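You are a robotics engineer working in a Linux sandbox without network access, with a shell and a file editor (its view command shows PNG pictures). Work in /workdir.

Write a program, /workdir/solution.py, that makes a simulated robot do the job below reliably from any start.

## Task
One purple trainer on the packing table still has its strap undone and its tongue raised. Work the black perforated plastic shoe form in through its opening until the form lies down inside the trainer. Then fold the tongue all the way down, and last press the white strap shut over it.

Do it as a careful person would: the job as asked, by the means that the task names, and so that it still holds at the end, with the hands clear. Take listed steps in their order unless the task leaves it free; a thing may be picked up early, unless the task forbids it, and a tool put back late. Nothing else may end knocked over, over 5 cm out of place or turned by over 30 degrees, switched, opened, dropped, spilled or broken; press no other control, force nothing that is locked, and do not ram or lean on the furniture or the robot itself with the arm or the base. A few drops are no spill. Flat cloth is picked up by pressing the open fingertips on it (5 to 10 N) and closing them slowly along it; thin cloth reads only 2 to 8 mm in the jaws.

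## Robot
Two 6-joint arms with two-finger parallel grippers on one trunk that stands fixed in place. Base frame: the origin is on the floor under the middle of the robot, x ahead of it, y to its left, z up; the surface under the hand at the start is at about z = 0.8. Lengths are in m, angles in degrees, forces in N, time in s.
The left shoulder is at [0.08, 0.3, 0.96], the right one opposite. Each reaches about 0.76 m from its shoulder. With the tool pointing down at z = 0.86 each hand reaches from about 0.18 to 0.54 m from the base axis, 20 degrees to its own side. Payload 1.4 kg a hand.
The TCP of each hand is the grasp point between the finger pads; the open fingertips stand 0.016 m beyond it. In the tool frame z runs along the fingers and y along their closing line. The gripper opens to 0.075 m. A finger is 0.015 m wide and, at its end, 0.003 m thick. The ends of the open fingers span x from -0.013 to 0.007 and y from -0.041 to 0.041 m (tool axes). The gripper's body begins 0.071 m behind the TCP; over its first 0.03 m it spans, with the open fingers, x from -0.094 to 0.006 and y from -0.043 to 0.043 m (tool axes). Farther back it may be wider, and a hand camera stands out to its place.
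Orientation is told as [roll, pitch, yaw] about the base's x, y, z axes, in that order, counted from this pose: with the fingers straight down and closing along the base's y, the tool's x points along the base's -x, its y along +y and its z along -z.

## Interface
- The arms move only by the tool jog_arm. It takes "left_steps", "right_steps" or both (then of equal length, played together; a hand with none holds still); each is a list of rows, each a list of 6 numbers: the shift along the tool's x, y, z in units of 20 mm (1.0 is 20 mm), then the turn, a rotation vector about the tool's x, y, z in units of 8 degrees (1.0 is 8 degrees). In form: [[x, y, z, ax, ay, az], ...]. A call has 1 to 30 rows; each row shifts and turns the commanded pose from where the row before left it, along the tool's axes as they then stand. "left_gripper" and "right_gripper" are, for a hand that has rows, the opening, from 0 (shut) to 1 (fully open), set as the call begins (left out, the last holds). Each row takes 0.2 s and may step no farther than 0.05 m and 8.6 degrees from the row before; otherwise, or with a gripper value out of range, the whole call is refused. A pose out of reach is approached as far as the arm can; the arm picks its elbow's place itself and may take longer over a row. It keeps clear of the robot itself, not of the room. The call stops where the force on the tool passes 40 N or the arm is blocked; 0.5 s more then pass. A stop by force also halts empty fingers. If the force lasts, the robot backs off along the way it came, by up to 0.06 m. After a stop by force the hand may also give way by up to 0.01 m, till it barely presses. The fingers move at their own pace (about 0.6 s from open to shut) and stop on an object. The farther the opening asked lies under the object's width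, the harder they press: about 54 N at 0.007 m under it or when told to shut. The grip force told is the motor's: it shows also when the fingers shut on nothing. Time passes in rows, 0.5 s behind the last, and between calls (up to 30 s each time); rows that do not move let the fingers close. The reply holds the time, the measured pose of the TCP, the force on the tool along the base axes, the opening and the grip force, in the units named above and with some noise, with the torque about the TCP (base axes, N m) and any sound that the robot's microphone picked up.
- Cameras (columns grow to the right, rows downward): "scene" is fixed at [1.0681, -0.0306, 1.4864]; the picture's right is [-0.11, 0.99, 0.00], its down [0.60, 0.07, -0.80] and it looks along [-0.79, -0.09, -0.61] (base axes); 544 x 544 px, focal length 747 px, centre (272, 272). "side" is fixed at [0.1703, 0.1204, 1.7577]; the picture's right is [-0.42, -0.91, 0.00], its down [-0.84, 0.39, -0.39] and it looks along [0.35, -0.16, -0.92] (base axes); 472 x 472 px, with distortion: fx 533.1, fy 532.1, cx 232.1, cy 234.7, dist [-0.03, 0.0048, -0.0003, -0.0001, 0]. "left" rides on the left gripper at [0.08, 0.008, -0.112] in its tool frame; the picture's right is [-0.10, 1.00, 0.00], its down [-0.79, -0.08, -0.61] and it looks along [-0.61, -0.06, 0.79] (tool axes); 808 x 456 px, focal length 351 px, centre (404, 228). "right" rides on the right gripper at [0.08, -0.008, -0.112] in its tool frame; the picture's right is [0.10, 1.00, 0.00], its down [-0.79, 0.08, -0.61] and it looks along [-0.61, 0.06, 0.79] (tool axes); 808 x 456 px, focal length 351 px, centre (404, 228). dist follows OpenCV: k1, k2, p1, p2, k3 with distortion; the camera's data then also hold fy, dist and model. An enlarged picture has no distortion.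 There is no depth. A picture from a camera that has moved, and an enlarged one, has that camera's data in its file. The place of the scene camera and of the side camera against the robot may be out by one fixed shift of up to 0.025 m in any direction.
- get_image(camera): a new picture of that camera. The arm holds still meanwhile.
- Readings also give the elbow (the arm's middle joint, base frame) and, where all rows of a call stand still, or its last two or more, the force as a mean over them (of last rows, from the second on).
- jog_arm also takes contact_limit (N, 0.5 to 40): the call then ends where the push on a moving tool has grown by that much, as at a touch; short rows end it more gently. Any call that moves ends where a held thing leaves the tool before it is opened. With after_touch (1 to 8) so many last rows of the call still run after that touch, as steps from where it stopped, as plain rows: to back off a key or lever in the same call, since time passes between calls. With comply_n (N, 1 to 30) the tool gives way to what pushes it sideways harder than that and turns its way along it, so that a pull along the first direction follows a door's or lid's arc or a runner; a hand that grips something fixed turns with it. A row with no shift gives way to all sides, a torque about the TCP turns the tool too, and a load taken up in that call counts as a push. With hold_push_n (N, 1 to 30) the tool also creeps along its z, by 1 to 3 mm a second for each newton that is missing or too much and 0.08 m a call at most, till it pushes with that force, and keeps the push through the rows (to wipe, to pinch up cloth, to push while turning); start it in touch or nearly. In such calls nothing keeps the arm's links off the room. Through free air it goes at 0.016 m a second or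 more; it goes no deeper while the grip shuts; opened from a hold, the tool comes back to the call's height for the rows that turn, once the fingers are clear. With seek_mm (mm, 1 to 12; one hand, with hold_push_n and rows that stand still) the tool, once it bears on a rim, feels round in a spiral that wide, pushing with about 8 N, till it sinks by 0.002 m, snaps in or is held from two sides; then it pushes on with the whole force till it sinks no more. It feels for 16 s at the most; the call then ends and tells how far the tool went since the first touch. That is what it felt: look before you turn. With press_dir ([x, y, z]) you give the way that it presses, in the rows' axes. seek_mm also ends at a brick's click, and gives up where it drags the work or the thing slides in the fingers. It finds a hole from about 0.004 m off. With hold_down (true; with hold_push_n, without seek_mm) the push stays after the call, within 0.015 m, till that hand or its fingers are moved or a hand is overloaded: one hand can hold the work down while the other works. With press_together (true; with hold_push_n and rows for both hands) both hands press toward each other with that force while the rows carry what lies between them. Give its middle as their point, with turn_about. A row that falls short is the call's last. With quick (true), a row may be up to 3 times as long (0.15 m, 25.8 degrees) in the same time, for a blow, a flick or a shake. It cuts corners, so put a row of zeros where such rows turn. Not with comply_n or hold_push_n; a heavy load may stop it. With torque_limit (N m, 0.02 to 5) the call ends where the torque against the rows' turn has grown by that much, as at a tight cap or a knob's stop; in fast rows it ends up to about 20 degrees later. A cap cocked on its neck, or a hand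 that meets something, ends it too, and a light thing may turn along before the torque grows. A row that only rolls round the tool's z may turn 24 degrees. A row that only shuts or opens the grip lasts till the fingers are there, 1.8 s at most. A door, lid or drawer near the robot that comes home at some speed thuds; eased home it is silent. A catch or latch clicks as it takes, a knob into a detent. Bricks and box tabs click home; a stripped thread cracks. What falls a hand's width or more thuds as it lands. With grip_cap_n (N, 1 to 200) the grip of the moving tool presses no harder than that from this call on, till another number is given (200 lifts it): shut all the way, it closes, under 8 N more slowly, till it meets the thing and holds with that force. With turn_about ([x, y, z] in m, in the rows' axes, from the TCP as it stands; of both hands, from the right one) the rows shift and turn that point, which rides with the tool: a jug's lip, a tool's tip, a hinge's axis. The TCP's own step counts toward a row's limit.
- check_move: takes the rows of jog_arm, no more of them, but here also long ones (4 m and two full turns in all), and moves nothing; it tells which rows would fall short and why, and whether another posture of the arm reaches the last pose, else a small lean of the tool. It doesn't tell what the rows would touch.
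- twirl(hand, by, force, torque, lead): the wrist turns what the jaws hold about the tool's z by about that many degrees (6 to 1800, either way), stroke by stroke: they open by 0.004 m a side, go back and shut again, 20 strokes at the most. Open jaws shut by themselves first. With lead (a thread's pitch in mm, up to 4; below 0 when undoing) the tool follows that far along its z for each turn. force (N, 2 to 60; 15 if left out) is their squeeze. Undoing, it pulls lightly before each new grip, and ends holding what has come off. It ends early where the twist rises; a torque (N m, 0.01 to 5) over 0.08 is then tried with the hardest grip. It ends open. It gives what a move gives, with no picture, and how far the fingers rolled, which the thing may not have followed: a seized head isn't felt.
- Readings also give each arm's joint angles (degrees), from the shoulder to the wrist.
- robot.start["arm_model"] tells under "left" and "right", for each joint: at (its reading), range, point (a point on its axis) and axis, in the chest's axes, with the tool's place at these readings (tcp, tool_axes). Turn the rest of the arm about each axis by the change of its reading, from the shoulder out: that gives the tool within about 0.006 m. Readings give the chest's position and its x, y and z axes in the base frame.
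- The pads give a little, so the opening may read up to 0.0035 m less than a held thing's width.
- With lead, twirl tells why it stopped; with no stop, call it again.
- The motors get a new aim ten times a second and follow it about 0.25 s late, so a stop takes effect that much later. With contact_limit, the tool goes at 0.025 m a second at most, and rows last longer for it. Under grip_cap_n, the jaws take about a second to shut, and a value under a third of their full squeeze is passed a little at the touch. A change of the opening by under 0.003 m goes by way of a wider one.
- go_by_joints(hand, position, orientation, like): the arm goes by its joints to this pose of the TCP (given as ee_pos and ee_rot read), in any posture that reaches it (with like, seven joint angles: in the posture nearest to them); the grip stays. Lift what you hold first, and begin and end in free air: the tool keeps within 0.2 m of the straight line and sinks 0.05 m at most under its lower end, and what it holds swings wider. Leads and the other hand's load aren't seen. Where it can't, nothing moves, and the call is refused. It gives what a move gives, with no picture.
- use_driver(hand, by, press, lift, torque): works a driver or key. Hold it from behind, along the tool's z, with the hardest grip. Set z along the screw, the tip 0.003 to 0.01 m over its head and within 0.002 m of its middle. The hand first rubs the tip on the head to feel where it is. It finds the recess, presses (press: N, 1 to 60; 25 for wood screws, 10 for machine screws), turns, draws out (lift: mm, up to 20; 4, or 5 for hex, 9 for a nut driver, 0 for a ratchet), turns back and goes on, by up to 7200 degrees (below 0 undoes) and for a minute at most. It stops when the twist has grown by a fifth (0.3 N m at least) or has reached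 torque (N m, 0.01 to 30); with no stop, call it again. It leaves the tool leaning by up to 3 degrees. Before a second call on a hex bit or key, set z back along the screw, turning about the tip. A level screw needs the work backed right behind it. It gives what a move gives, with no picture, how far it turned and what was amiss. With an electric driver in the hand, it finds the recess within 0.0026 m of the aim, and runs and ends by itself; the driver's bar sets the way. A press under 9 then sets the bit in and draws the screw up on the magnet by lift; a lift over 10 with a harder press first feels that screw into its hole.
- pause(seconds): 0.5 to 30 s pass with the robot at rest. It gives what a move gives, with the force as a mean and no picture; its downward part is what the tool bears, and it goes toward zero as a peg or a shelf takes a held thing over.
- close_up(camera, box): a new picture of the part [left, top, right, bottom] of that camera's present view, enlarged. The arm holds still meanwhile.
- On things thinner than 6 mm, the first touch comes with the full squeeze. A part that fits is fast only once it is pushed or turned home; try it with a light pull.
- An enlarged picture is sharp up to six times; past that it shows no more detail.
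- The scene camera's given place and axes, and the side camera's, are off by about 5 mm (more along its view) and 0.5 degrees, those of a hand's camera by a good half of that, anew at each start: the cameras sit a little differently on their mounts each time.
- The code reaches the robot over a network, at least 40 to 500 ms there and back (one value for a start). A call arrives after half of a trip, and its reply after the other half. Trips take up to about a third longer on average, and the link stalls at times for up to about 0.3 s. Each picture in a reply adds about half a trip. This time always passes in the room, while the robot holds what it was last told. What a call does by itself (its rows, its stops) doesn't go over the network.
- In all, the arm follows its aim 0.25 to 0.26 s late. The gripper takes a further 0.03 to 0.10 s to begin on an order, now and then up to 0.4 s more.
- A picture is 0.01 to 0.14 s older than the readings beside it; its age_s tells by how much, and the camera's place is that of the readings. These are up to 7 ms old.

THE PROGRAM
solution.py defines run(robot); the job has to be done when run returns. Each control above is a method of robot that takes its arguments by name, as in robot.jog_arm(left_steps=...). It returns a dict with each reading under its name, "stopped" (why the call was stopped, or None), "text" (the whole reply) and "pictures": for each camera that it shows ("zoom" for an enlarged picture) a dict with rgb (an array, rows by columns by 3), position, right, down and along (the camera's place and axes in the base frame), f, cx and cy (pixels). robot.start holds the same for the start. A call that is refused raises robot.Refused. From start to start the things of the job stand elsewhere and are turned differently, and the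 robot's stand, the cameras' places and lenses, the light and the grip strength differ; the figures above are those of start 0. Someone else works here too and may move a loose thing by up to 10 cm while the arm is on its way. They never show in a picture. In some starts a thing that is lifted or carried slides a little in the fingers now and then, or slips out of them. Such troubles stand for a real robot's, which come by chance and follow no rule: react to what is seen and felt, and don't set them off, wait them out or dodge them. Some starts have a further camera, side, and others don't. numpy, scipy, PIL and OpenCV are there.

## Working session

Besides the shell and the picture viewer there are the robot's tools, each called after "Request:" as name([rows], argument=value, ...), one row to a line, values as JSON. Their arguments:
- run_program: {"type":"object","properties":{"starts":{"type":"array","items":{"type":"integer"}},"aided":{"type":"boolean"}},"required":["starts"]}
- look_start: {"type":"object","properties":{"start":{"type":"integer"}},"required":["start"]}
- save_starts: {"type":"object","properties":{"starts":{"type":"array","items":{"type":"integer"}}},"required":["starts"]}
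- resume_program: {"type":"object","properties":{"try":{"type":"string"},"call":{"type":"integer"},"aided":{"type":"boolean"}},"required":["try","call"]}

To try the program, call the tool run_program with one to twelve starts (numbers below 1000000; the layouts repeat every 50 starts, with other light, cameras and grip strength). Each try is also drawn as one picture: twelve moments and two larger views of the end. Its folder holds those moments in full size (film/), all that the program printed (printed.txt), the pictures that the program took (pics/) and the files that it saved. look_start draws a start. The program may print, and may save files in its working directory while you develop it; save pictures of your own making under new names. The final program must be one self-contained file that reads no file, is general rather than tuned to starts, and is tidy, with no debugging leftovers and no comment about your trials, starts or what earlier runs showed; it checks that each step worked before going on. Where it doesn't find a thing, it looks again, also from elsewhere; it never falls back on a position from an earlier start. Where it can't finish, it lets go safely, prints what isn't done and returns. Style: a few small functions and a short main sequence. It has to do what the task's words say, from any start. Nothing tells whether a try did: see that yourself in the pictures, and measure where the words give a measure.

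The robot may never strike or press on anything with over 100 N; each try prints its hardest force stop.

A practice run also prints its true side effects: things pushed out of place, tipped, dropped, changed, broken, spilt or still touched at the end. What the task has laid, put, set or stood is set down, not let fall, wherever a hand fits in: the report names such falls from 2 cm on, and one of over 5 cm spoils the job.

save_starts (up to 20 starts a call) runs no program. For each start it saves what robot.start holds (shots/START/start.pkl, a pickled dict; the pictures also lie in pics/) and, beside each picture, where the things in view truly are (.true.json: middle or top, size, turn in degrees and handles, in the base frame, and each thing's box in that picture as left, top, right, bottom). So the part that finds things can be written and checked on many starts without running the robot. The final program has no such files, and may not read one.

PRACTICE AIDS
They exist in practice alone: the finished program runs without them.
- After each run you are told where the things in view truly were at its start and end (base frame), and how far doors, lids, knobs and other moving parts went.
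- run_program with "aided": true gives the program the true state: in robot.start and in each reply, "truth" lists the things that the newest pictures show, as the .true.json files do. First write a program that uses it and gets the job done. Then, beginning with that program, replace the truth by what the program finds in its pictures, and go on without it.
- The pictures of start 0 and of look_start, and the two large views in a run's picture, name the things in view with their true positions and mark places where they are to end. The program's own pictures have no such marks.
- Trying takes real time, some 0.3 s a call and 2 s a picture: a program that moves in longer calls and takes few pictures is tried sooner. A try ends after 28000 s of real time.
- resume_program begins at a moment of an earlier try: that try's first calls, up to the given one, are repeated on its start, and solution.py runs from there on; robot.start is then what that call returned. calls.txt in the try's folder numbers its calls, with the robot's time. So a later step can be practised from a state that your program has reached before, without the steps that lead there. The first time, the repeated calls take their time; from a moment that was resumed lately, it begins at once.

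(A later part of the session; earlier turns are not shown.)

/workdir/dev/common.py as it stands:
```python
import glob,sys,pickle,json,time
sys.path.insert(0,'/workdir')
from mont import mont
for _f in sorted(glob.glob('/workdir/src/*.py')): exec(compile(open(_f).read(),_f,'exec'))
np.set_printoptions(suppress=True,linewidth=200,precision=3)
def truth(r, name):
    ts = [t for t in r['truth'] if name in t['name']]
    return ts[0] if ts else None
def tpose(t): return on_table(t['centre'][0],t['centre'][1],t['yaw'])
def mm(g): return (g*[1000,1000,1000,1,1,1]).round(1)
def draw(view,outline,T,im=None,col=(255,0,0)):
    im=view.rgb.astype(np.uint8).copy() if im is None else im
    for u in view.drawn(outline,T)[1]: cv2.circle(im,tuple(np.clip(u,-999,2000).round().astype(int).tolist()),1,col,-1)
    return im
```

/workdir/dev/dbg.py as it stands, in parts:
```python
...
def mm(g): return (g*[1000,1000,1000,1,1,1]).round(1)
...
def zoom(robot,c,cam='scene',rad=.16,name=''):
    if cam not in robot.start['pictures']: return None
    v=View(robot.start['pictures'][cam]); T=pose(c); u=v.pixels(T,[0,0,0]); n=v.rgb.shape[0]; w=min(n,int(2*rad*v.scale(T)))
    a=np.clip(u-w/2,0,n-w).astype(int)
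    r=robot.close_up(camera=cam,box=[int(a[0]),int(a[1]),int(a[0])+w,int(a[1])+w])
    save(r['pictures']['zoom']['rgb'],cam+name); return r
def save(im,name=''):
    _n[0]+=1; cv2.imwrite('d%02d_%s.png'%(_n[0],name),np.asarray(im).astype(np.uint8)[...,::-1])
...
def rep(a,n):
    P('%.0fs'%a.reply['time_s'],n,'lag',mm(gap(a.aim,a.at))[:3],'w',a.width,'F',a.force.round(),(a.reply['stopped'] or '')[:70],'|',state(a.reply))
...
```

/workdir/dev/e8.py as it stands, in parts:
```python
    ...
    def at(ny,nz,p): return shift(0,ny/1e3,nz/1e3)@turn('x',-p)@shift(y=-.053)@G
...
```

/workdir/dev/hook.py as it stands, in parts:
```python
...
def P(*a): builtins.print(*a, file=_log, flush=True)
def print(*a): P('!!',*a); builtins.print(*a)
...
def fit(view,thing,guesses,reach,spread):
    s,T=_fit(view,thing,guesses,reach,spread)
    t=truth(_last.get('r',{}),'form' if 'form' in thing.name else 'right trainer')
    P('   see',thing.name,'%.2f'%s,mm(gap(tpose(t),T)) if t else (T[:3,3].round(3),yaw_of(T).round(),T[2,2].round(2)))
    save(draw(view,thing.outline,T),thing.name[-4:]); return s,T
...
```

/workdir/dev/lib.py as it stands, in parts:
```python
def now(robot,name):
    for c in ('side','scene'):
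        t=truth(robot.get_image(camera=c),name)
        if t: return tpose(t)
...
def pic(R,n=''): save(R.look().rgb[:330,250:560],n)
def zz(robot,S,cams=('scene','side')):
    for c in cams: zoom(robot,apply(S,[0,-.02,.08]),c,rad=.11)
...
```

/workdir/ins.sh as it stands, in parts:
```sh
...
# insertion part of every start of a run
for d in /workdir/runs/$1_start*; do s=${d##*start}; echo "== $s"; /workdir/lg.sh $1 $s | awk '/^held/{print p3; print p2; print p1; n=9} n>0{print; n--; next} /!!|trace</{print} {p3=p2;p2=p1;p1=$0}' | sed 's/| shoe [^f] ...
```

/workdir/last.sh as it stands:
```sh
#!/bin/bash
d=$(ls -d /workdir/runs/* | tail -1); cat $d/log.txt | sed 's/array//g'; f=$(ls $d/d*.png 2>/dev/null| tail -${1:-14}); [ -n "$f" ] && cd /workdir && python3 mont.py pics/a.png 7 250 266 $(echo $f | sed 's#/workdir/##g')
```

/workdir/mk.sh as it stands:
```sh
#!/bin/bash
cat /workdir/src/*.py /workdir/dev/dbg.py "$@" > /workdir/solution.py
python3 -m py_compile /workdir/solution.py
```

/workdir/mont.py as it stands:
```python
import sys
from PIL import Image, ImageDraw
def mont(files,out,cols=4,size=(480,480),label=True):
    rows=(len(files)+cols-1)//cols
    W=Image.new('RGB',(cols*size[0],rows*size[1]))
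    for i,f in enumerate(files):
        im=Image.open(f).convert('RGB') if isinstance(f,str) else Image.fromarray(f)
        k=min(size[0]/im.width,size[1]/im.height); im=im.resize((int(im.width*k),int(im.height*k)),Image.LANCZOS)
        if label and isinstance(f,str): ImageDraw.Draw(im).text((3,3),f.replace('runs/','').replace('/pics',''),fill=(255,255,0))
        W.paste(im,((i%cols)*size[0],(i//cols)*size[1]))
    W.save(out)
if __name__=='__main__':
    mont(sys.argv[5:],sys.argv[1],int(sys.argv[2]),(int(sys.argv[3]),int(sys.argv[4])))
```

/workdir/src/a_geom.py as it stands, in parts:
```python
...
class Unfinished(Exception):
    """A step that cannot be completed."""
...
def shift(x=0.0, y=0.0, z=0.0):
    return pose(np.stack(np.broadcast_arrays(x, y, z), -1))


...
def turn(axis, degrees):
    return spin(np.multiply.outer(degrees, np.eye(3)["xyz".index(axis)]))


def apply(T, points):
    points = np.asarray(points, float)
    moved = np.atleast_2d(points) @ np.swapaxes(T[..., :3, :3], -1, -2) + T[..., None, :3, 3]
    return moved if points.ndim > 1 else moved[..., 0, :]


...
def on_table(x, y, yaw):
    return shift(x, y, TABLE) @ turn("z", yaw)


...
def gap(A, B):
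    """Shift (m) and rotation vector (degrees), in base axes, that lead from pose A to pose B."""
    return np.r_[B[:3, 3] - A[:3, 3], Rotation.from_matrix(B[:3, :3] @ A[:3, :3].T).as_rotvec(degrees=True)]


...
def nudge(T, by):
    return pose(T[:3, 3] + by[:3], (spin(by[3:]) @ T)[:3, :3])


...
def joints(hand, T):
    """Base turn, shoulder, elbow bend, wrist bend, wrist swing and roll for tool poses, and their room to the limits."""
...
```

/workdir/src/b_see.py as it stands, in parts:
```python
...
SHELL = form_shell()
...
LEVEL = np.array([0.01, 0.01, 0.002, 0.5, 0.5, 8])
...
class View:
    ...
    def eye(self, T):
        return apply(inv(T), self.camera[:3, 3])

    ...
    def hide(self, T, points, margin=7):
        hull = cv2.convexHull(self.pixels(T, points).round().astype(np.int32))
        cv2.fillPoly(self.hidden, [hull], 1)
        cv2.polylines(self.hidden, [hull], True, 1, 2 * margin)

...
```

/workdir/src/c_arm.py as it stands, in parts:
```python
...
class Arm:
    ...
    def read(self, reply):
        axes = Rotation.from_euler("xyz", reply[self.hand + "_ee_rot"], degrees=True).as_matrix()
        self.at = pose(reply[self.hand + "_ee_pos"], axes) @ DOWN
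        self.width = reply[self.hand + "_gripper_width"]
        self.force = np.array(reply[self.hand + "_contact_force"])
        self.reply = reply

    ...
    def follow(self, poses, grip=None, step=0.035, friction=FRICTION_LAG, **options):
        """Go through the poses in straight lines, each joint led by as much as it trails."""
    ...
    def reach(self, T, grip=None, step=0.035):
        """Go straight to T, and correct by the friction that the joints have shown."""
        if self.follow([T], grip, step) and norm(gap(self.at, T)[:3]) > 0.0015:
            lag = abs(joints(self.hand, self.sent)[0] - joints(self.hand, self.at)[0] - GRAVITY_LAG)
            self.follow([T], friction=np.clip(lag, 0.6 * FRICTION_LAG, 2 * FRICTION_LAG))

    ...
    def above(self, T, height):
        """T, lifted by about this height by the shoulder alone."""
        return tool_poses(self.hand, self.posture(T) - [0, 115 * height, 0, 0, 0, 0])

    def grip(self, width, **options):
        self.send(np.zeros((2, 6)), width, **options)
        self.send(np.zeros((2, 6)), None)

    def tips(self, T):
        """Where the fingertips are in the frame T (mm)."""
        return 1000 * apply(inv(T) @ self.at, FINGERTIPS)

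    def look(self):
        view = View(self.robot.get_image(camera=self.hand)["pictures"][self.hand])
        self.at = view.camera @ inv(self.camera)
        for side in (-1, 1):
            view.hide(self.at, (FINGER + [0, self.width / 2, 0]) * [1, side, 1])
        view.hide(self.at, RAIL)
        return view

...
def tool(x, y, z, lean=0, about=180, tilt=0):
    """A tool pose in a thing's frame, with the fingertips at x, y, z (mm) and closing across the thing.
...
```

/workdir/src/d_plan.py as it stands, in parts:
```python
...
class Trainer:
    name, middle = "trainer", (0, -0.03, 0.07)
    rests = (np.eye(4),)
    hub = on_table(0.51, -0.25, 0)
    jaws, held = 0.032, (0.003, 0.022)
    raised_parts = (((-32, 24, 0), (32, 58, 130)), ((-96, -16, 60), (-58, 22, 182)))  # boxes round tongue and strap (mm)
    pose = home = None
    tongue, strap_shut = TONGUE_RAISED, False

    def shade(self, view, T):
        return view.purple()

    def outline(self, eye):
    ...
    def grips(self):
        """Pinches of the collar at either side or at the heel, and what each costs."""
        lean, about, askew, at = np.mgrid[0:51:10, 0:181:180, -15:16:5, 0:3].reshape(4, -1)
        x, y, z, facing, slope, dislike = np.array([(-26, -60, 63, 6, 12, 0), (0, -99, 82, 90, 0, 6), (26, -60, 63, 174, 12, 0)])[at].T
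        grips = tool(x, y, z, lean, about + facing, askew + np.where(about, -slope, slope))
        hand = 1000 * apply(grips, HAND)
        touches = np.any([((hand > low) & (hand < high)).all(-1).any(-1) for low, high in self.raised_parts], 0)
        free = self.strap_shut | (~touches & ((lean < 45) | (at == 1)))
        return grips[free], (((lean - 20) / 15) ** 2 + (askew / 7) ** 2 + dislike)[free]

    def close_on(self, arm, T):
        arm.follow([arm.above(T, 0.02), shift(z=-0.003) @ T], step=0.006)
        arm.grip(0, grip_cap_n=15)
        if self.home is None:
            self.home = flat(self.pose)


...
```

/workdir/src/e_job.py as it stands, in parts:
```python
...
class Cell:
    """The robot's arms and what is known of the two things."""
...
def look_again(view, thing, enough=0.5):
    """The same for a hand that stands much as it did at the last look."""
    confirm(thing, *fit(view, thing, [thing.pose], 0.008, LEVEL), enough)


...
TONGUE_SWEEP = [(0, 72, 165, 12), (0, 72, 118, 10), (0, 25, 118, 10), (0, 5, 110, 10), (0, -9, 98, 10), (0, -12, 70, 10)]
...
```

View /workdir/pics/a.png

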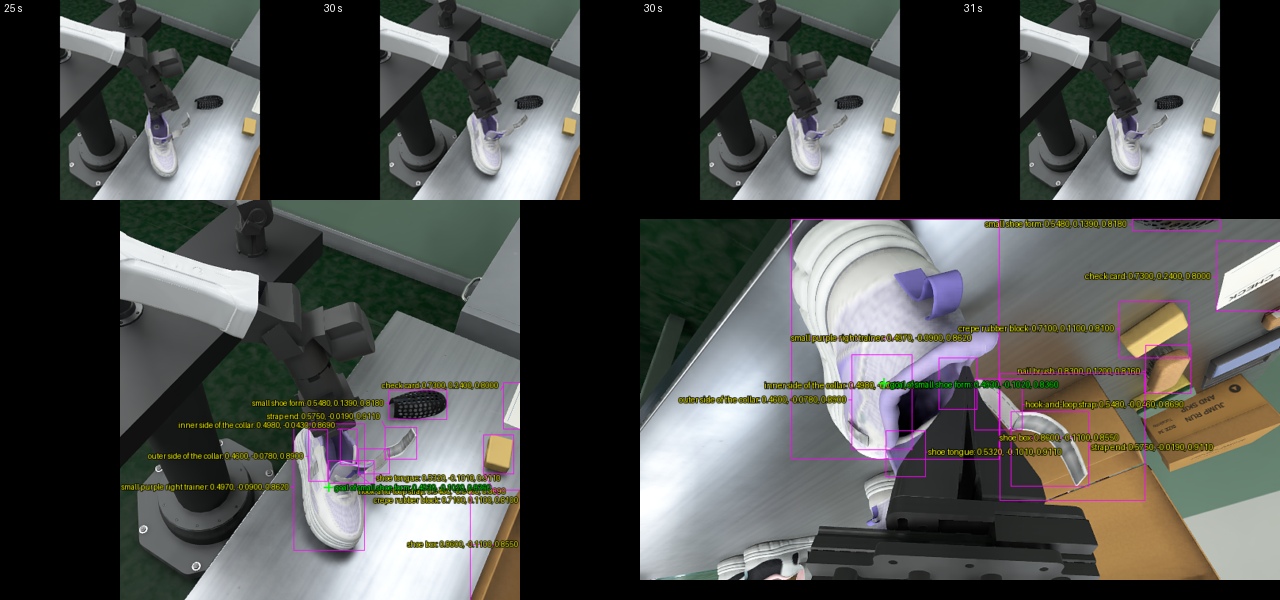

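```bash
cd /workdir && cat > ed.py <<'E'
def sub(f,a,b):
    s=open(f).read(); assert s.count(a)==1,(f,a,s.count(a)); open(f,'w').write(s.replace(a,b))
def cut(f,a,b,new):
    s=open(f).read(); i=s.index(a); j=s.index(b,i) if b else len(s); open(f,'w').write(s[:i]+new+s[j:])
A,B,C,D,J=['/workdir/src/'+n for n in ('a_geom.py','b_see.py','c_arm.py','d_plan.py','e_job.py')]
E
python3 - <<'E'
from ed import *
sub(D,"jaws, held = 0.032,","jaws, held = 0.042,")
sub(D,"[(-26, -60, 63, 6, 12, 0), (0, -99, 82, 90, 0, 6), (26, -60, 63, 174, 12, 0)]","[(-26, -56, 63, 6, 12, 0), (0, -99, 82, 90, 0, 6), (26, -56, 63, 174, 12, 0)]")
sub(D,'''        arm.follow([arm.above(T, 0.02), shift(z=-0.003) @ T], step=0.006)
''','''        arm.follow([shift(z=0.025) @ T, shift(z=-0.003) @ T], step=0.006)
        if arm.at[2, 3] > T[2, 3] + 0.012:
            raise Unfinished("a finger came down on the collar")
''')
E
./mk.sh dev/hook.py dev/lib.py dev/e17.py
```

```text
(no output)
```

Request:
run_program(starts=[9], aided=true)

```text
start 9: the program ran to its end; ended at 144 s after 64 calls; force stops 0; side effects: shoe p was pushed out of place; form l is still touched; picture: runs/032_start9/film.png
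truly, at the start (base frame, m): small shoe form middle [0.548, 0.139, 0.818], turned -46.0 degrees; small purple right trainer middle [0.482, -0.105, 0.852], turned -137.0 degrees; shoe tongue middle [0.504, -0.13, 0.903], turned to 75.0 degrees (shut 0.0, open 75.0); hook-and-loop strap middle [0.528, -0.067, 0.882], turned to 88.0 degrees (shut 0.0, open 88.0); outer side of the collar middle [0.438, -0.101, 0.871], turned to -0.0 degrees (shut 0.0, open 28.0); inner side of the collar middle [0.479, -0.062, 0.871], turned to -0.0 degrees (shut 0.0, open 28.0); strap end middle [0.543, -0.053, 0.936], turned to 70.4 degrees (shut 0.0, open 70.0); check card middle [0.73, 0.24, 0.8], turned -88.0 degrees; outer side of the collar middle [0.765, -0.329, 0.871], turned to -0.0 degrees (shut 0.0, open 28.0); crepe rubber block middle [0.71, 0.11, 0.81], turned -78.0 degrees; inner side of the collar middle [0.77, -0.385, 0.871], turned to -0.0 degrees (shut 0.0, open 28.0); shoe tongue middle [0.797, -0.355, 0.879], turned to -0.0 degrees (shut 0.0, open 75.0); strap end middle [0.802, -0.323, 0.869], turned to -0.0 degrees (shut 0.0, open 70.0); small purple left trainer middle [0.801, -0.355, 0.852], turned -86.0 degrees
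truly, at the end (base frame, m): small shoe form middle [0.497, -0.073, 0.868], turned -144.0 degrees; small purple right trainer middle [0.516, -0.327, 0.852], turned -172.0 degrees; shoe tongue middle [0.52, -0.36, 0.903], turned to 75.0 degrees (shut 0.0, open 75.0); hook-and-loop strap middle [0.575, -0.322, 0.882], turned to 87.8 degrees (shut 0.0, open 88.0); outer side of the collar middle [0.483, -0.298, 0.871], turned to -0.0 degrees (shut 0.0, open 28.0); inner side of the collar middle [0.539, -0.29, 0.871], turned to -0.0 degrees (shut 0.0, open 28.0); crepe rubber block middle [0.71, 0.11, 0.81], turned -78.0 degrees; strap end middle [0.595, -0.319, 0.936], turned to 70.2 degrees (shut 0.0, open 70.0); check card middle [0.73, 0.24, 0.8], turned -88.0 degrees; nail brush middle [0.83, 0.12, 0.816], turned -10.0 degrees; shoe box middle [0.86, -0.11, 0.855], turned -180.0 degrees; outer side of the collar middle [0.765, -0.329, 0.871], turned to -0.0 degrees (shut 0.0, open 28.0); strap end middle [0.802, -0.323, 0.869], turned to -0.0 degrees (shut 0.0, open 70.0)
truly, parts that move: shoe tongue turns from 0 (shut) to 75 (open) degrees: 75 at the start, 75 to 75 on the way, 75 at the end; hook-and-loop strap turns from 0 (shut) to 88 (open) degrees: 88 at the start, 87.8 to 88 on the way, 87.8 at the end; outer side of the collar turns from 0 (shut) to 28 (open) degrees: -0 at the start, -0 to -0 on the way, -0 at the end; inner side of the collar turns from 0 (shut) to 28 (open) degrees: -0 at the start, -0 to -0 on the way, -0 at the end; strap end turns from 0 (shut) to 70 (open) degrees: 70.4 at the start, 70.4 to 70.4 on the way, 70.4 at the end; outer side of the collar turns from 0 (shut) to 28 (open) degrees: -0 at the start, -0 to -0 on the way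, -0 at the end; inner side of the collar turns from 0 (shut) to 28 (open) degrees: -0 at the start, -0 to -0 on the way, -0 at the end; shoe tongue turns from 0 (shut) to 75 (open) degrees: -0 at the start, -0 to -0 on the way, -0 at the end
```

```bash
cd /workdir && ./last.sh | sed 's/| shoe [^f]*form/|/'
```

```text
   see trainer 1.00 [-14.  -10.   -0.6   0.1   0.1   0.1]
21s r travel<grasp [1.1 0.2 5.2] w42 F2  | [-215. -133.   18.] y91 t0 [0.799, 0.836]
   see trainer 0.78 [-0.2  2.3 -2.2  2.3  2.  -1.4]
   see trainer 0.76 [-0.6  1.8 -2.3  2.2  1.9 -1.8]
32s r grip<close_on<grasp [ 1.3  1.1 -1.6] w8 F0  | [-206. -147.   18.] y95 t0 [0.799, 0.836] ci 1.4
37s r bring<ready_trainer [ 2.   2.7 -0.8] w8 F2  | [ -95. -457.   18.] y126 t0 [0.799, 0.836] ci 1.3
40s r grip<bring<ready_trainer [ 1.7  2.6 -1. ] w42 F0  | [ -97. -457.   18.] y126 t0 [0.799, 0.836]
   see trainer 0.79 [ 2.6  0.9 -2.2  2.3  0.6 -2. ]
   see trainer 0.89 [-8.7  3.8  1.4  1.7  1.9 -2.2]
([[-0.994,  0.1  ,  0.033,  0.507],
       [-0.101, -0.994, -0.031, -0.323],
       [ 0.03 , -0.034,  0.999,  0.801],
       [ 0.   ,  0.   ,  0.   ,  1.   ]])
   see shoe form 0.93 [-13.   -6.8  -0.3  -0.    0.   -0.3]
   see shoe form 0.81 [10.3 -2.4  4.4  0.3 -1.8  2.2]
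   see shoe form 0.84 [ 9.2 -1.2  4.3  0.3 -1.8  2.1]
83s l grip<close_on<grasp [ 0.8 -0.9  2.9] w52 F1  | [ -98. -454.   18.] y124 t1 [0.799, 0.837]
92s l bring<run [-1.1  0.7  3.5] w52 F2  | [ -20. -274.   19.] y22 t2 [0.799, 0.838]
94s l grip<bring<run [-1.8 -0.1  2.5] w72 F2  | [ -20. -274.   18.] y22 t0 [0.799, 0.836]
   see shoe form 0.96 [  0.5 -18.    9.1   0.1   0.3   2. ]
CALL
   see shoe form 0.98 [-5.  -5.7 -6.   0.   0.2 -2.1]
121s r reach<run [1.5 3.5 1.6] w22 F2  | [ -15. -266.   18.] y29 t0 [0.799, 0.836]
   see shoe form 0.92 [-6.2 -8.6 -5.   0.   0.2 -2.4]
125s down [-13. -70.   6.] lag [3.2 3.  9.3] w 0.0221 F [4. 8. 2.]  | [ -15. -266.   18.] y29 t0 [0.799, 0.836]
128s r run<<module> [ 0.2 -0.7 -0. ] w22 F-1  | [ -18. -262.   18.] y31 t0 [0.799, 0.836]
128s in [-14. -44.   6.] lag [ 0.2 -0.7 -0. ] w 0.0221 F [ 2.  4. -1.]  | [ -18. -262.   18.] y31 t0 [0.799, 0.836]
131s r grip<run<<module> [ 0.1 -1.   0.2] w0 F-1  | [ -16. -260.   27.] y26 t17 [0.797, 0.858]
131s pinch lag [ 0.1 -1.   0.2] w 0.0 F [ 1.  3. -1.]  | [ -16. -260.   27.] y26 t17 [0.797, 0.858]
51.8
134s r run<<module> [-0.7 -0.3 -2. ] w0 F-2  | [ -16. -260.   55.] y26 t17 [0.824, 0.885]
134s lift lag [-0.7 -0.3 -2. ] w 0.0 F [-0. -0. -2.]  | [ -16. -260.   55.] y26 t17 [0.824, 0.885]
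   see shoe form 0.98 [ -7.1 -11.9  33.7 -12.7  11.9  -1. ]
grip [  4.4   8.3   6.9   3.8 -16.5  -1.7] true centre in nominal [-8.  2. 28.] seen [-1.  7. 24.]
137s r run<<module> [ 0.4 -0.   1.8] w0 F-1  | [ -18. -256.   69.] y28 t28 [0.827, 0.91]
137s pitch30 lag [ 0.4 -0.   1.8] w 0.0 F [ 6.  5. -1.]  | [ -18. -256.   69.] y28 t28 [0.827, 0.91]
141s r run<<module> [ 3.5  1.4 11. ] w0 F4  | [ -22. -254.   40.] y27 t27 [0.799, 0.881]
141s press lag [ 3.5  1.4 11. ] w 0.0 F [-0.  0.  4.]  | [ -22. -254.   40.] y27 t27 [0.799, 0.881]
143s r run<<module> [-0.9 -0.7  1.3] w0 F-1  | [ -17. -254.   68.] y28 t27 [0.827, 0.91]
143s up lag [-0.9 -0.7  1.3] w 0.0 F [-1. -0. -1.]  | [ -17. -254.   68.] y28 t27 [0.827, 0.91]
```

View /workdir/pics/a.png

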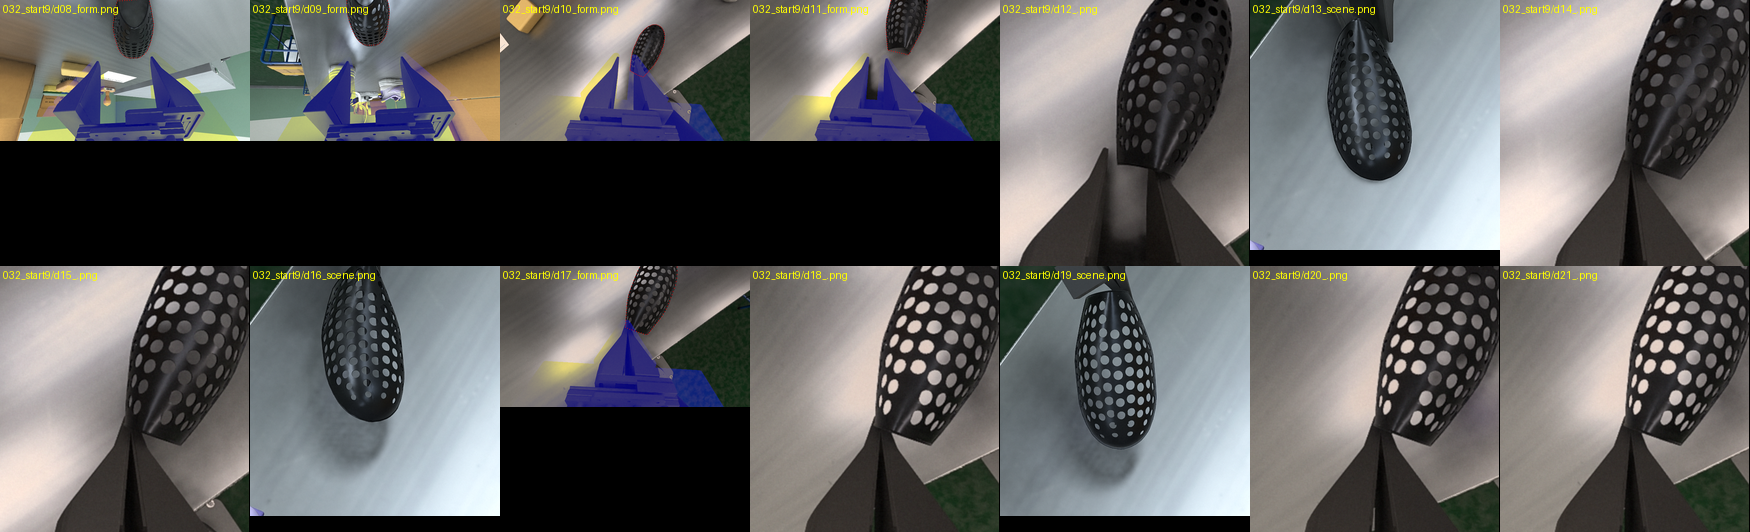

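```bash
cd /workdir && cat > dev/e18.py <<'E'
def nose(y,z,p): return shift(0,y/1e3,z/1e3)@turn('x',-p)@shift(y=-.0535)
def run(robot):
    cell=Cell(robot); R=cell.right; form=cell.form
    S=nudge(now(robot,'right trainer'),np.array([-.0087,.0038,.0014,1.7,1.9,-2.2])); cell.trainer.pose=S
    G=tool(-14,-45,4,-35,194)
    H=R.at@inv(G)@shift(x=-.016,y=.006)@turn('y',-15)@shift(x=.016)
    s,H=fit(R.look(),form,[H],.01,np.array([.004,.004,.004,8,8,8])); K=inv(H)@R.at
    P('grip',mm(gap(np.eye(4),G@inv(K))))
    R.follow([S@nose(-150,115,15)@K,S@nose(-75,115,35)@K],step=.015); R.reach(S@nose(-52,100,48)@K); rep(R,'hover')
    v=R.look(); s,H=fit(v,form,[R.at@inv(K)],.004,np.array([.002,.002,.002,3,3,3])); P('grip',mm(gap(np.eye(4),G@inv(R.at)@H)))
    v.hide(H,SHELL); fit(v,cell.trainer,[S],.008,LEVEL)
    for p in ((-28,73,47),(-10,53,45),(6,38,42),(20,28,38),(35,23,32)):
        R.follow([S@nose(*p)@K],step=.004); rep(R,(apply(nose(*p),[0,0,.018])*1e3).round()); pic(R)
    zz(robot,S,['scene'])
    R.grip(.012); rep(R,'open'); pic(R)
    R.follow([S@nose(20,36,36)@K,S@nose(5,70,45)@K],step=.004); rep(R,'out'); pic(R)
    R.follow([S@tool(0,-35,150,20),S@tool(0,25,185,20)],.075,step=.02); look_again(R.look(),cell.trainer)
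E
./mk.sh dev/hook.py dev/lib.py dev/e18.py
```

```text
(no output)
```

Request:
resume_program(try="032_start9", call=63, aided=true)

```text
start 9: the program ran to its end; ended at 179 s after 28 calls; force stops 0; side effects: shoe p was pushed out of place; picture: runs/033_start9/film.png
truly, at the start (base frame, m): small shoe form middle [0.548, 0.139, 0.818], turned -46.0 degrees; small purple right trainer middle [0.482, -0.105, 0.852], turned -137.0 degrees; shoe tongue middle [0.504, -0.13, 0.903], turned to 75.0 degrees (shut 0.0, open 75.0); hook-and-loop strap middle [0.528, -0.067, 0.882], turned to 88.0 degrees (shut 0.0, open 88.0); outer side of the collar middle [0.438, -0.101, 0.871], turned to -0.0 degrees (shut 0.0, open 28.0); inner side of the collar middle [0.479, -0.062, 0.871], turned to -0.0 degrees (shut 0.0, open 28.0); strap end middle [0.543, -0.053, 0.936], turned to 70.4 degrees (shut 0.0, open 70.0); check card middle [0.73, 0.24, 0.8], turned -88.0 degrees; outer side of the collar middle [0.765, -0.329, 0.871], turned to -0.0 degrees (shut 0.0, open 28.0); crepe rubber block middle [0.71, 0.11, 0.81], turned -78.0 degrees; inner side of the collar middle [0.77, -0.385, 0.871], turned to -0.0 degrees (shut 0.0, open 28.0); shoe tongue middle [0.797, -0.355, 0.879], turned to -0.0 degrees (shut 0.0, open 75.0); strap end middle [0.802, -0.323, 0.869], turned to -0.0 degrees (shut 0.0, open 70.0); small purple left trainer middle [0.801, -0.355, 0.852], turned -86.0 degrees
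truly, at the end (base frame, m): small shoe form middle [0.513, -0.313, 0.846], turned -173.0 degrees; small purple right trainer middle [0.516, -0.327, 0.852], turned -172.0 degrees; shoe tongue middle [0.52, -0.36, 0.903], turned to 75.0 degrees (shut 0.0, open 75.0); hook-and-loop strap middle [0.576, -0.322, 0.882], turned to 88.0 degrees (shut 0.0, open 88.0); strap end middle [0.596, -0.32, 0.936], turned to 70.4 degrees (shut 0.0, open 70.0); outer side of the collar middle [0.483, -0.298, 0.871], turned to -0.0 degrees (shut 0.0, open 28.0); inner side of the collar middle [0.539, -0.29, 0.871], turned to -0.0 degrees (shut 0.0, open 28.0); outer side of the collar middle [0.765, -0.329, 0.871], turned to -0.0 degrees (shut 0.0, open 28.0); inner side of the collar middle [0.77, -0.385, 0.871], turned to -0.0 degrees (shut 0.0, open 28.0); shoe tongue middle [0.797, -0.355, 0.879], turned to -0.0 degrees (shut 0.0, open 75.0); strap end middle [0.802, -0.323, 0.869], turned to -0.0 degrees (shut 0.0, open 70.0); small purple left trainer middle [0.801, -0.355, 0.852], turned -86.0 degrees
truly, parts that move: shoe tongue turns from 0 (shut) to 75 (open) degrees: 75 at the start, 75 to 75 on the way, 75 at the end; hook-and-loop strap turns from 0 (shut) to 88 (open) degrees: 88 at the start, 87.8 to 88 on the way, 88 at the end; outer side of the collar turns from 0 (shut) to 28 (open) degrees: -0 at the start, -0 to -0 on the way, -0 at the end; inner side of the collar turns from 0 (shut) to 28 (open) degrees: -0 at the start, -0 to -0 on the way, -0 at the end; strap end turns from 0 (shut) to 70 (open) degrees: 70.4 at the start, 70.4 to 70.4 on the way, 70.4 at the end; outer side of the collar turns from 0 (shut) to 28 (open) degrees: -0 at the start,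 -0 to -0 on the way, -0 at the end; inner side of the collar turns from 0 (shut) to 28 (open) degrees: -0 at the start, -0 to -0 on the way, -0 at the end; shoe tongue turns from 0 (shut) to 75 (open) degrees: -0 at the start, -0 to -0 on the way, -0 at the end
```

```bash
cd /workdir && ./last.sh | grep -v "module" | sed 's/  */ /g'
```

```text
 see shoe form 1.00 (([ 0.488, -0.071, 0.848]), np.float64(-146.0), np.float64(0.85))
grip [ 3.1 8.6 8.2 2.6 -15.2 -2.1]
152s r reach<run [ 1.3 -0.4 3.3] w0 F3 | shoe [0.516, -0.327, 0.852] -172.0 t0 form [ -5. -73. 163.] y0 t47 [0.912, 1.014]
152s r reach<run [ 1.8 -0.6 1.9] w0 F-0 | shoe [0.516, -0.327, 0.852] -172.0 t0 form [ -6. -72. 163.] y0 t47 [0.911, 1.014]
152s hover lag [ 1.8 -0.6 1.9] w 0.0 F [-2. -1. -0.] | shoe [0.516, -0.327, 0.852] -172.0 t0 form [ -6. -72. 163.] y0 t47 [0.911, 1.014]
 see shoe form 0.96 [ -7.2 14.4 146.2 49.8 7.2 -2.8]
grip [ 3. 9. 8.5 2.6 -15.1 -2. ]
 see trainer 0.03 [-18.1 0.4 1.4 1.7 1.9 -2. ]
156s [ 0. -51. 124.] lag [ 3.6 -0.7 6.9] w 0.0 F [3. 1. 1.] | shoe [0.516, -0.327, 0.852] -172.0 t0 form [ -6. -52. 139.] y0 t46 [0.888, 0.99]
159s [ 0. -35. 104.] lag [ 0.5 -0.2 10.5] w 0.0 F [0. 0. 2.] | shoe [0.516, -0.327, 0.852] -172.0 t0 form [ -1. -38. 121.] y0 t45 [0.871, 0.972] ci 0.9
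162s [ 0. -22. 87.] lag [1.7 1.4 6.8] w 0.0 F [-0. 1. 2.] | shoe [0.516, -0.327, 0.852] -172.0 t0 form [ -2. -26. 101.] y0 t42 [0.852, 0.95] co 2.6 ci 11.7
165s [ 0. -11. 75.] lag [0.4 1.3 4.7] w 0.0 F [3. 1. 2.] | shoe [0.516, -0.327, 0.852] -172.0 t0 form [ 0. -14. 87.] y0 t37 [0.84, 0.934] co 7.5 ci 7.5
168s [ 0. -1. 67.] lag [0.8 3. 4.8] w 0.0 F [-4. -0. 0.] | shoe [0.516, -0.327, 0.852] -172.0 t0 form [ 0. -7. 78.] y0 t32 [0.835, 0.922] co 0.7 ci 0.6
171s open lag [1.1 3.1 4.2] w 0.0119 F [-2. -1. 0.] | shoe [0.516, -0.327, 0.852] -172.0 t0 form [ -1. -10. 59.] y-4 t25 [0.819, 0.898]
176s out lag [ 1.9 -0.2 6.5] w 0.0119 F [ 2. 0. -1.] | shoe [0.516, -0.327, 0.852] -172.0 t0 form [ 1. -14. 46.] y-1 t8 [0.82, 0.871]
 see trainer 0.86 [-8.6 4.1 1.1 1.7 2. -2.4]
```

View /workdir/pics/a.png

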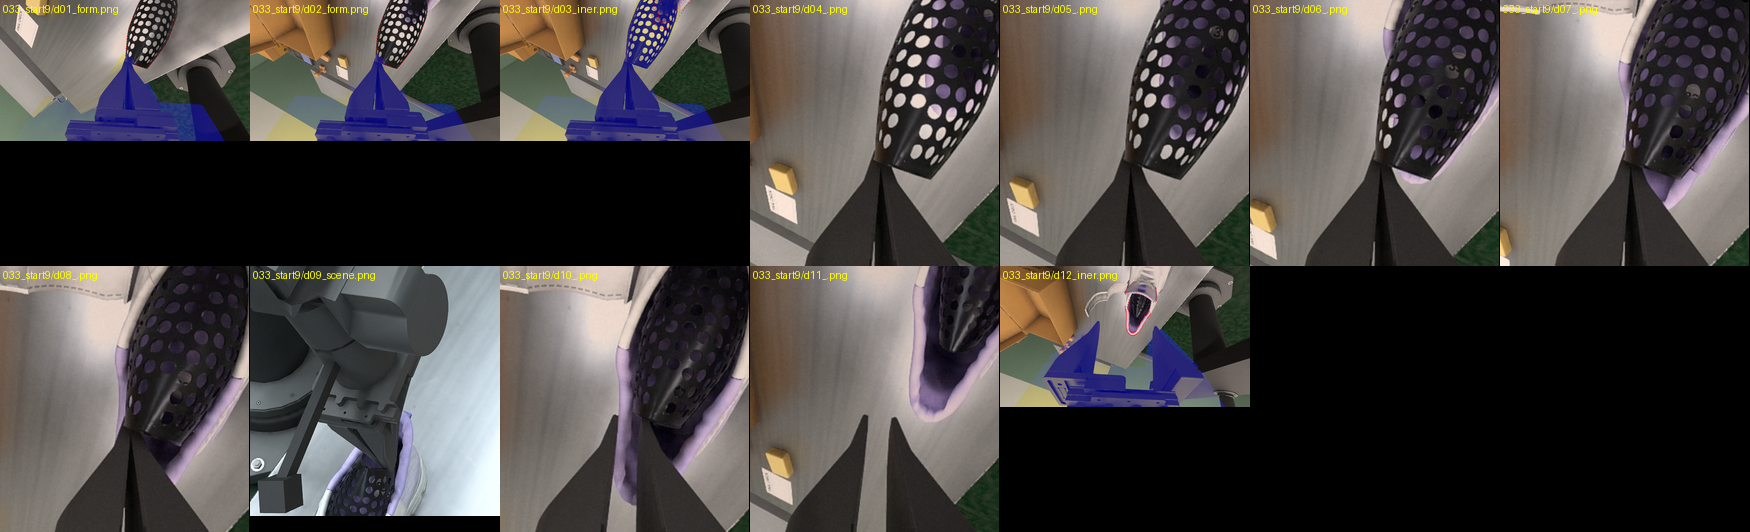

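```bash
cd /workdir && tail -1 runs/033_start9/calls.txt; cat > dev/e19.py <<'E'
def run(robot):
    cell=Cell(robot); R=cell.right; form=cell.form; t=cell.trainer
    S=nudge(now(robot,'right trainer'),np.array([-.0087,.0038,.0014,1.7,1.9,-2.2])); t.pose=S
    def view():
        R.follow([S@tool(0,10,190,5)],.075,step=.02); v=R.look(); save(v.rgb[:260,230:600]); look_again(v,t)
    view()
    for p in TONGUE_SWEEP: R.follow([S@tool(*p)],.02,step=.008); rep(R,p)
    R.follow([S@tool(0,-12,120,10)],step=.01); t.tongue=0; view()
    R.grip(0)
    for p in [(-20,-45,195,20),(-108,-35,170,20),(-112,3,135,20),(-80,3,130,20),(-50,3,125,20),(-30,3,120,20),(-10,3,110,20),(5,3,100,20),(12,3,90,20),(14,3,62,20),(14,3,130,20)]:
        R.follow([S@tool(*p,tilt=-np.interp(p[0],[-112,-20],[25,0]))],step=.008); rep(R,(p[:3],R.tips(S).round(),joints('right',R.at)[1].round()))
        if p[0]<-70 or p[2]<70: zoom(robot,apply(S,[-.03,0,.11]),'scene',.12)
    view()
E
./mk.sh dev/hook.py dev/lib.py dev/e19.py; cat > /tmp/q.py <<'E'
exec(open('dev/common.py').read())
S=on_table(.507,-.323,-174)
for p in [(-20,-45,195,20),(-108,-35,170,20),(-112,3,135,20),(-80,3,130,20),(-50,3,125,20),(0,10,190,5)]:
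    print(p,[int(joints('right',S@tool(*p,tilt=k))[1]) for k in (10,0,-10,-20,-25,-30,-35)],[int(joints('right',S@tool(*p[:3],k,90))[1]) for k in (0,10,20,25,30)])
E
python3 /tmp/q.py
```

```text
91 179.0 s get_image
(-20, -45, 195, 20) [-54, -23, 0, 20, 21, 21, 21] [-49, -13, 14, 24, 33]
(-108, -35, 170, 20) [-121, -83, -42, 1, 21, 21, 21] [-115, -76, -34, -13, 8]
(-112, 3, 135, 20) [-117, -78, -37, 6, 16, 16, 17] [-108, -68, -26, -4, 17]
(-80, 3, 130, 20) [-86, -48, -8, 15, 15, 15, 16] [-77, -37, 4, 26, 39]
(-50, 3, 125, 20) [-57, -19, 7, 15, 15, 15, 15] [-48, -8, 25, 35, 45]
(0, 10, 190, 5) [-34, -18, 7, 20, 20, 20, 20] [-34, -9, 17, 26, 35]
```

```bash
cd /workdir && sed -i 's/\[-112,-20\],\[25,0\]/[-112,14],[28,8]/' dev/e19.py && ./mk.sh dev/hook.py dev/lib.py dev/e19.py
```

```text
(no output)
```

Request:
resume_program(try="033_start9", call=90, aided=true)

```text
start 9: the program ran to its end; ended at 229 s after 35 calls; force stops 0; side effects: shoe p was pushed out of place; picture: runs/034_start9/film.png
truly, at the start (base frame, m): small shoe form middle [0.548, 0.139, 0.818], turned -46.0 degrees; small purple right trainer middle [0.482, -0.105, 0.852], turned -137.0 degrees; shoe tongue middle [0.504, -0.13, 0.903], turned to 75.0 degrees (shut 0.0, open 75.0); hook-and-loop strap middle [0.528, -0.067, 0.882], turned to 88.0 degrees (shut 0.0, open 88.0); outer side of the collar middle [0.438, -0.101, 0.871], turned to -0.0 degrees (shut 0.0, open 28.0); inner side of the collar middle [0.479, -0.062, 0.871], turned to -0.0 degrees (shut 0.0, open 28.0); strap end middle [0.543, -0.053, 0.936], turned to 70.4 degrees (shut 0.0, open 70.0); check card middle [0.73, 0.24, 0.8], turned -88.0 degrees; outer side of the collar middle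 [0.765, -0.329, 0.871], turned to -0.0 degrees (shut 0.0, open 28.0); crepe rubber block middle [0.71, 0.11, 0.81], turned -78.0 degrees; inner side of the collar middle [0.77, -0.385, 0.871], turned to -0.0 degrees (shut 0.0, open 28.0); shoe tongue middle [0.797, -0.355, 0.879], turned to -0.0 degrees (shut 0.0, open 75.0); strap end middle [0.802, -0.323, 0.869], turned to -0.0 degrees (shut 0.0, open 70.0); small purple left trainer middle [0.801, -0.355, 0.852], turned -86.0 degrees
truly, at the end (base frame, m): small shoe form middle [0.512, -0.315, 0.845], turned -173.0 degrees; small purple right trainer middle [0.516, -0.327, 0.852], turned -172.0 degrees; shoe tongue middle [0.515, -0.323, 0.879], turned to -0.0 degrees (shut 0.0, open 75.0); hook-and-loop strap middle [0.534, -0.328, 0.883], turned to -0.0 degrees (shut 0.0, open 88.0); strap end middle [0.485, -0.335, 0.869], turned to -0.0 degrees (shut 0.0, open 70.0); inner side of the collar middle [0.539, -0.29, 0.871], turned to -0.0 degrees (shut 0.0, open 28.0); outer side of the collar middle [0.483, -0.298, 0.871], turned to -0.0 degrees (shut 0.0, open 28.0); outer side of the collar middle [0.765, -0.329, 0.871], turned to -0.0 degrees (shut 0.0, open 28.0); inner side of the collar middle [0.77, -0.385, 0.871], turned to -0.0 degrees (shut 0.0, open 28.0); shoe tongue middle [0.797, -0.355, 0.879], turned to -0.0 degrees (shut 0.0, open 75.0); strap end middle [0.802, -0.323, 0.869], turned to -0.0 degrees (shut 0.0, open 70.0); small purple left trainer middle [0.801, -0.355, 0.852], turned -86.0 degrees
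truly, parts that move: shoe tongue turns from 0 (shut) to 75 (open) degrees: 75 at the start, 75 to 75 on the way, 75 at the end; hook-and-loop strap turns from 0 (shut) to 88 (open) degrees: 88 at the start, -0 to 88 on the way, -0 at the end; outer side of the collar turns from 0 (shut) to 28 (open) degrees: -0 at the start, -0 to -0 on the way, -0 at the end; inner side of the collar turns from 0 (shut) to 28 (open) degrees: -0 at the start, -0 to -0 on the way, -0 at the end; strap end turns from 0 (shut) to 70 (open) degrees: 70.4 at the start, 70.4 to 70.4 on the way, 70.4 at the end; outer side of the collar turns from 0 (shut) to 28 (open) degrees: -0 at the start, -0 to -0 on the way, -0 at the end; inner side of the collar turns from 0 (shut) to 28 (open) degrees: -0 at the start, -0 to -0 on the way, -0 at the end; shoe tongue turns from 0 (shut) to 75 (open) degrees: -0 at the start, -0 to -0 on the way, -0 at the end
```

```bash
cd /workdir && ./last.sh | grep -v "module" | sed 's/  */ /g; s/lag .* w/w/; s/form .*0.87.\]//'
```

```text
183s r view<run [ 1.1 -0.4 5.5] w74 F2 | shoe [0.516, -0.327, 0.852] -172.0 t0 
 see trainer 0.87 [-9.2 4.2 -0.8 1.6 1.9 -2.5]
186s (0, 72, 165, 12) w 0.0197 F [-2. 1. 2.] | shoe [0.516, -0.327, 0.852] -172.0 t0 
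188s (0, 72, 118, 10) w 0.0197 F [-0. -1. 1.] | shoe [0.516, -0.327, 0.852] -172.0 t0 
191s (0, 25, 118, 10) w 0.0197 F [ 2. -0. -0.] | shoe [0.516, -0.327, 0.852] -172.0 t0  tg 55.6
192s (0, 5, 110, 10) w 0.0197 F [ 5. -3. 1.] | shoe [0.516, -0.327, 0.852] -172.0 t0  tg 36.1
194s (0, -9, 98, 10) w 0.0197 F [-4. -1. -1.] | shoe [0.516, -0.327, 0.852] -172.0 t0  tg 17.3
196s (0, -12, 70, 10) w 0.0197 F [-1. -1. 2.] | shoe [0.516, -0.327, 0.852] -172.0 t0  tg -0.0
 see trainer 0.78 [-9. 2.4 -1.3 1.5 1.9 -2.5]
205s ((-20, -45, 195), ([-19., -42., 203.]), np.float64(2.0)) w 0.0 F [-12. 1. -6.] | shoe [0.516, -0.327, 0.852] -172.0 t0  tg -0.0
208s ((-108, -35, 170), ([-109., -33., 180.]), np.float64(18.0)) w 0.0 F [-10. 1. -4.] | shoe [0.516, -0.327, 0.852] -172.0 t0  tg -0.0
212s ((-112, 3, 135), ([-113., 5., 142.]), np.float64(16.0)) w 0.0 F [-12. 3. -1.] | shoe [0.516, -0.327, 0.852] -172.0 t0  tg -0.0
214s ((-80, 3, 130), ([-83., 6., 138.]), np.float64(15.0)) w 0.0 F [ 7. -0. 1.] | shoe [0.516, -0.327, 0.852] -172.0 t0  tg -0.0 st 76.4 se 61.2
216s ((-50, 3, 125), ([-53., 5., 135.]), np.float64(14.0)) w 0.0 F [ 9. -2. 3.] | shoe [0.516, -0.327, 0.852] -172.0 t0  tg -0.0 st 63.4 se 50.7
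218s ((-30, 3, 120), ([-34., 5., 132.]), np.float64(14.0)) w 0.0 F [ 3. -0. 2.] | shoe [0.516, -0.327, 0.852] -172.0 t0  tg -0.0 st 50.6 se 40.5
220s ((-10, 3, 110), ([-10., 5., 117.]), np.float64(13.0)) w 0.0 F [ 6. -2. 2.] | shoe [0.516, -0.327, 0.852] -172.0 t0  tg -0.0 st 30.6 se 24.4
221s ((5, 3, 100), ([ 1., 5., 109.]), np.float64(13.0)) w 0.0 F [ 4. -1. 1.] | shoe [0.516, -0.327, 0.852] -172.0 t0  tg -0.0 st 20.0 se 16.0
222s ((12, 3, 90), ([ 9., 4., 95.]), np.float64(13.0)) w 0.0 F [0. 1. 2.] | shoe [0.516, -0.327, 0.852] -172.0 t0  tg -0.0 st 6.4 se 5.1
224s ((14, 3, 62), ([ 8., 3., 88.]), np.float64(13.0)) w 0.0 F [-2. -0. 8.] | shoe [0.516, -0.327, 0.852] -172.0 t0  tg -0.0 st -0.0 se -0.0
227s ((14, 3, 130), ([ 14., 5., 133.]), np.float64(9.0)) w 0.0 F [-4. 1. -3.] | shoe [0.516, -0.327, 0.852] -172.0 t0  tg -0.0 st -0.0 se -0.0
 see trainer 0.77 [-9.1 5.5 -1.4 1.5 1.9 -2.4]
```

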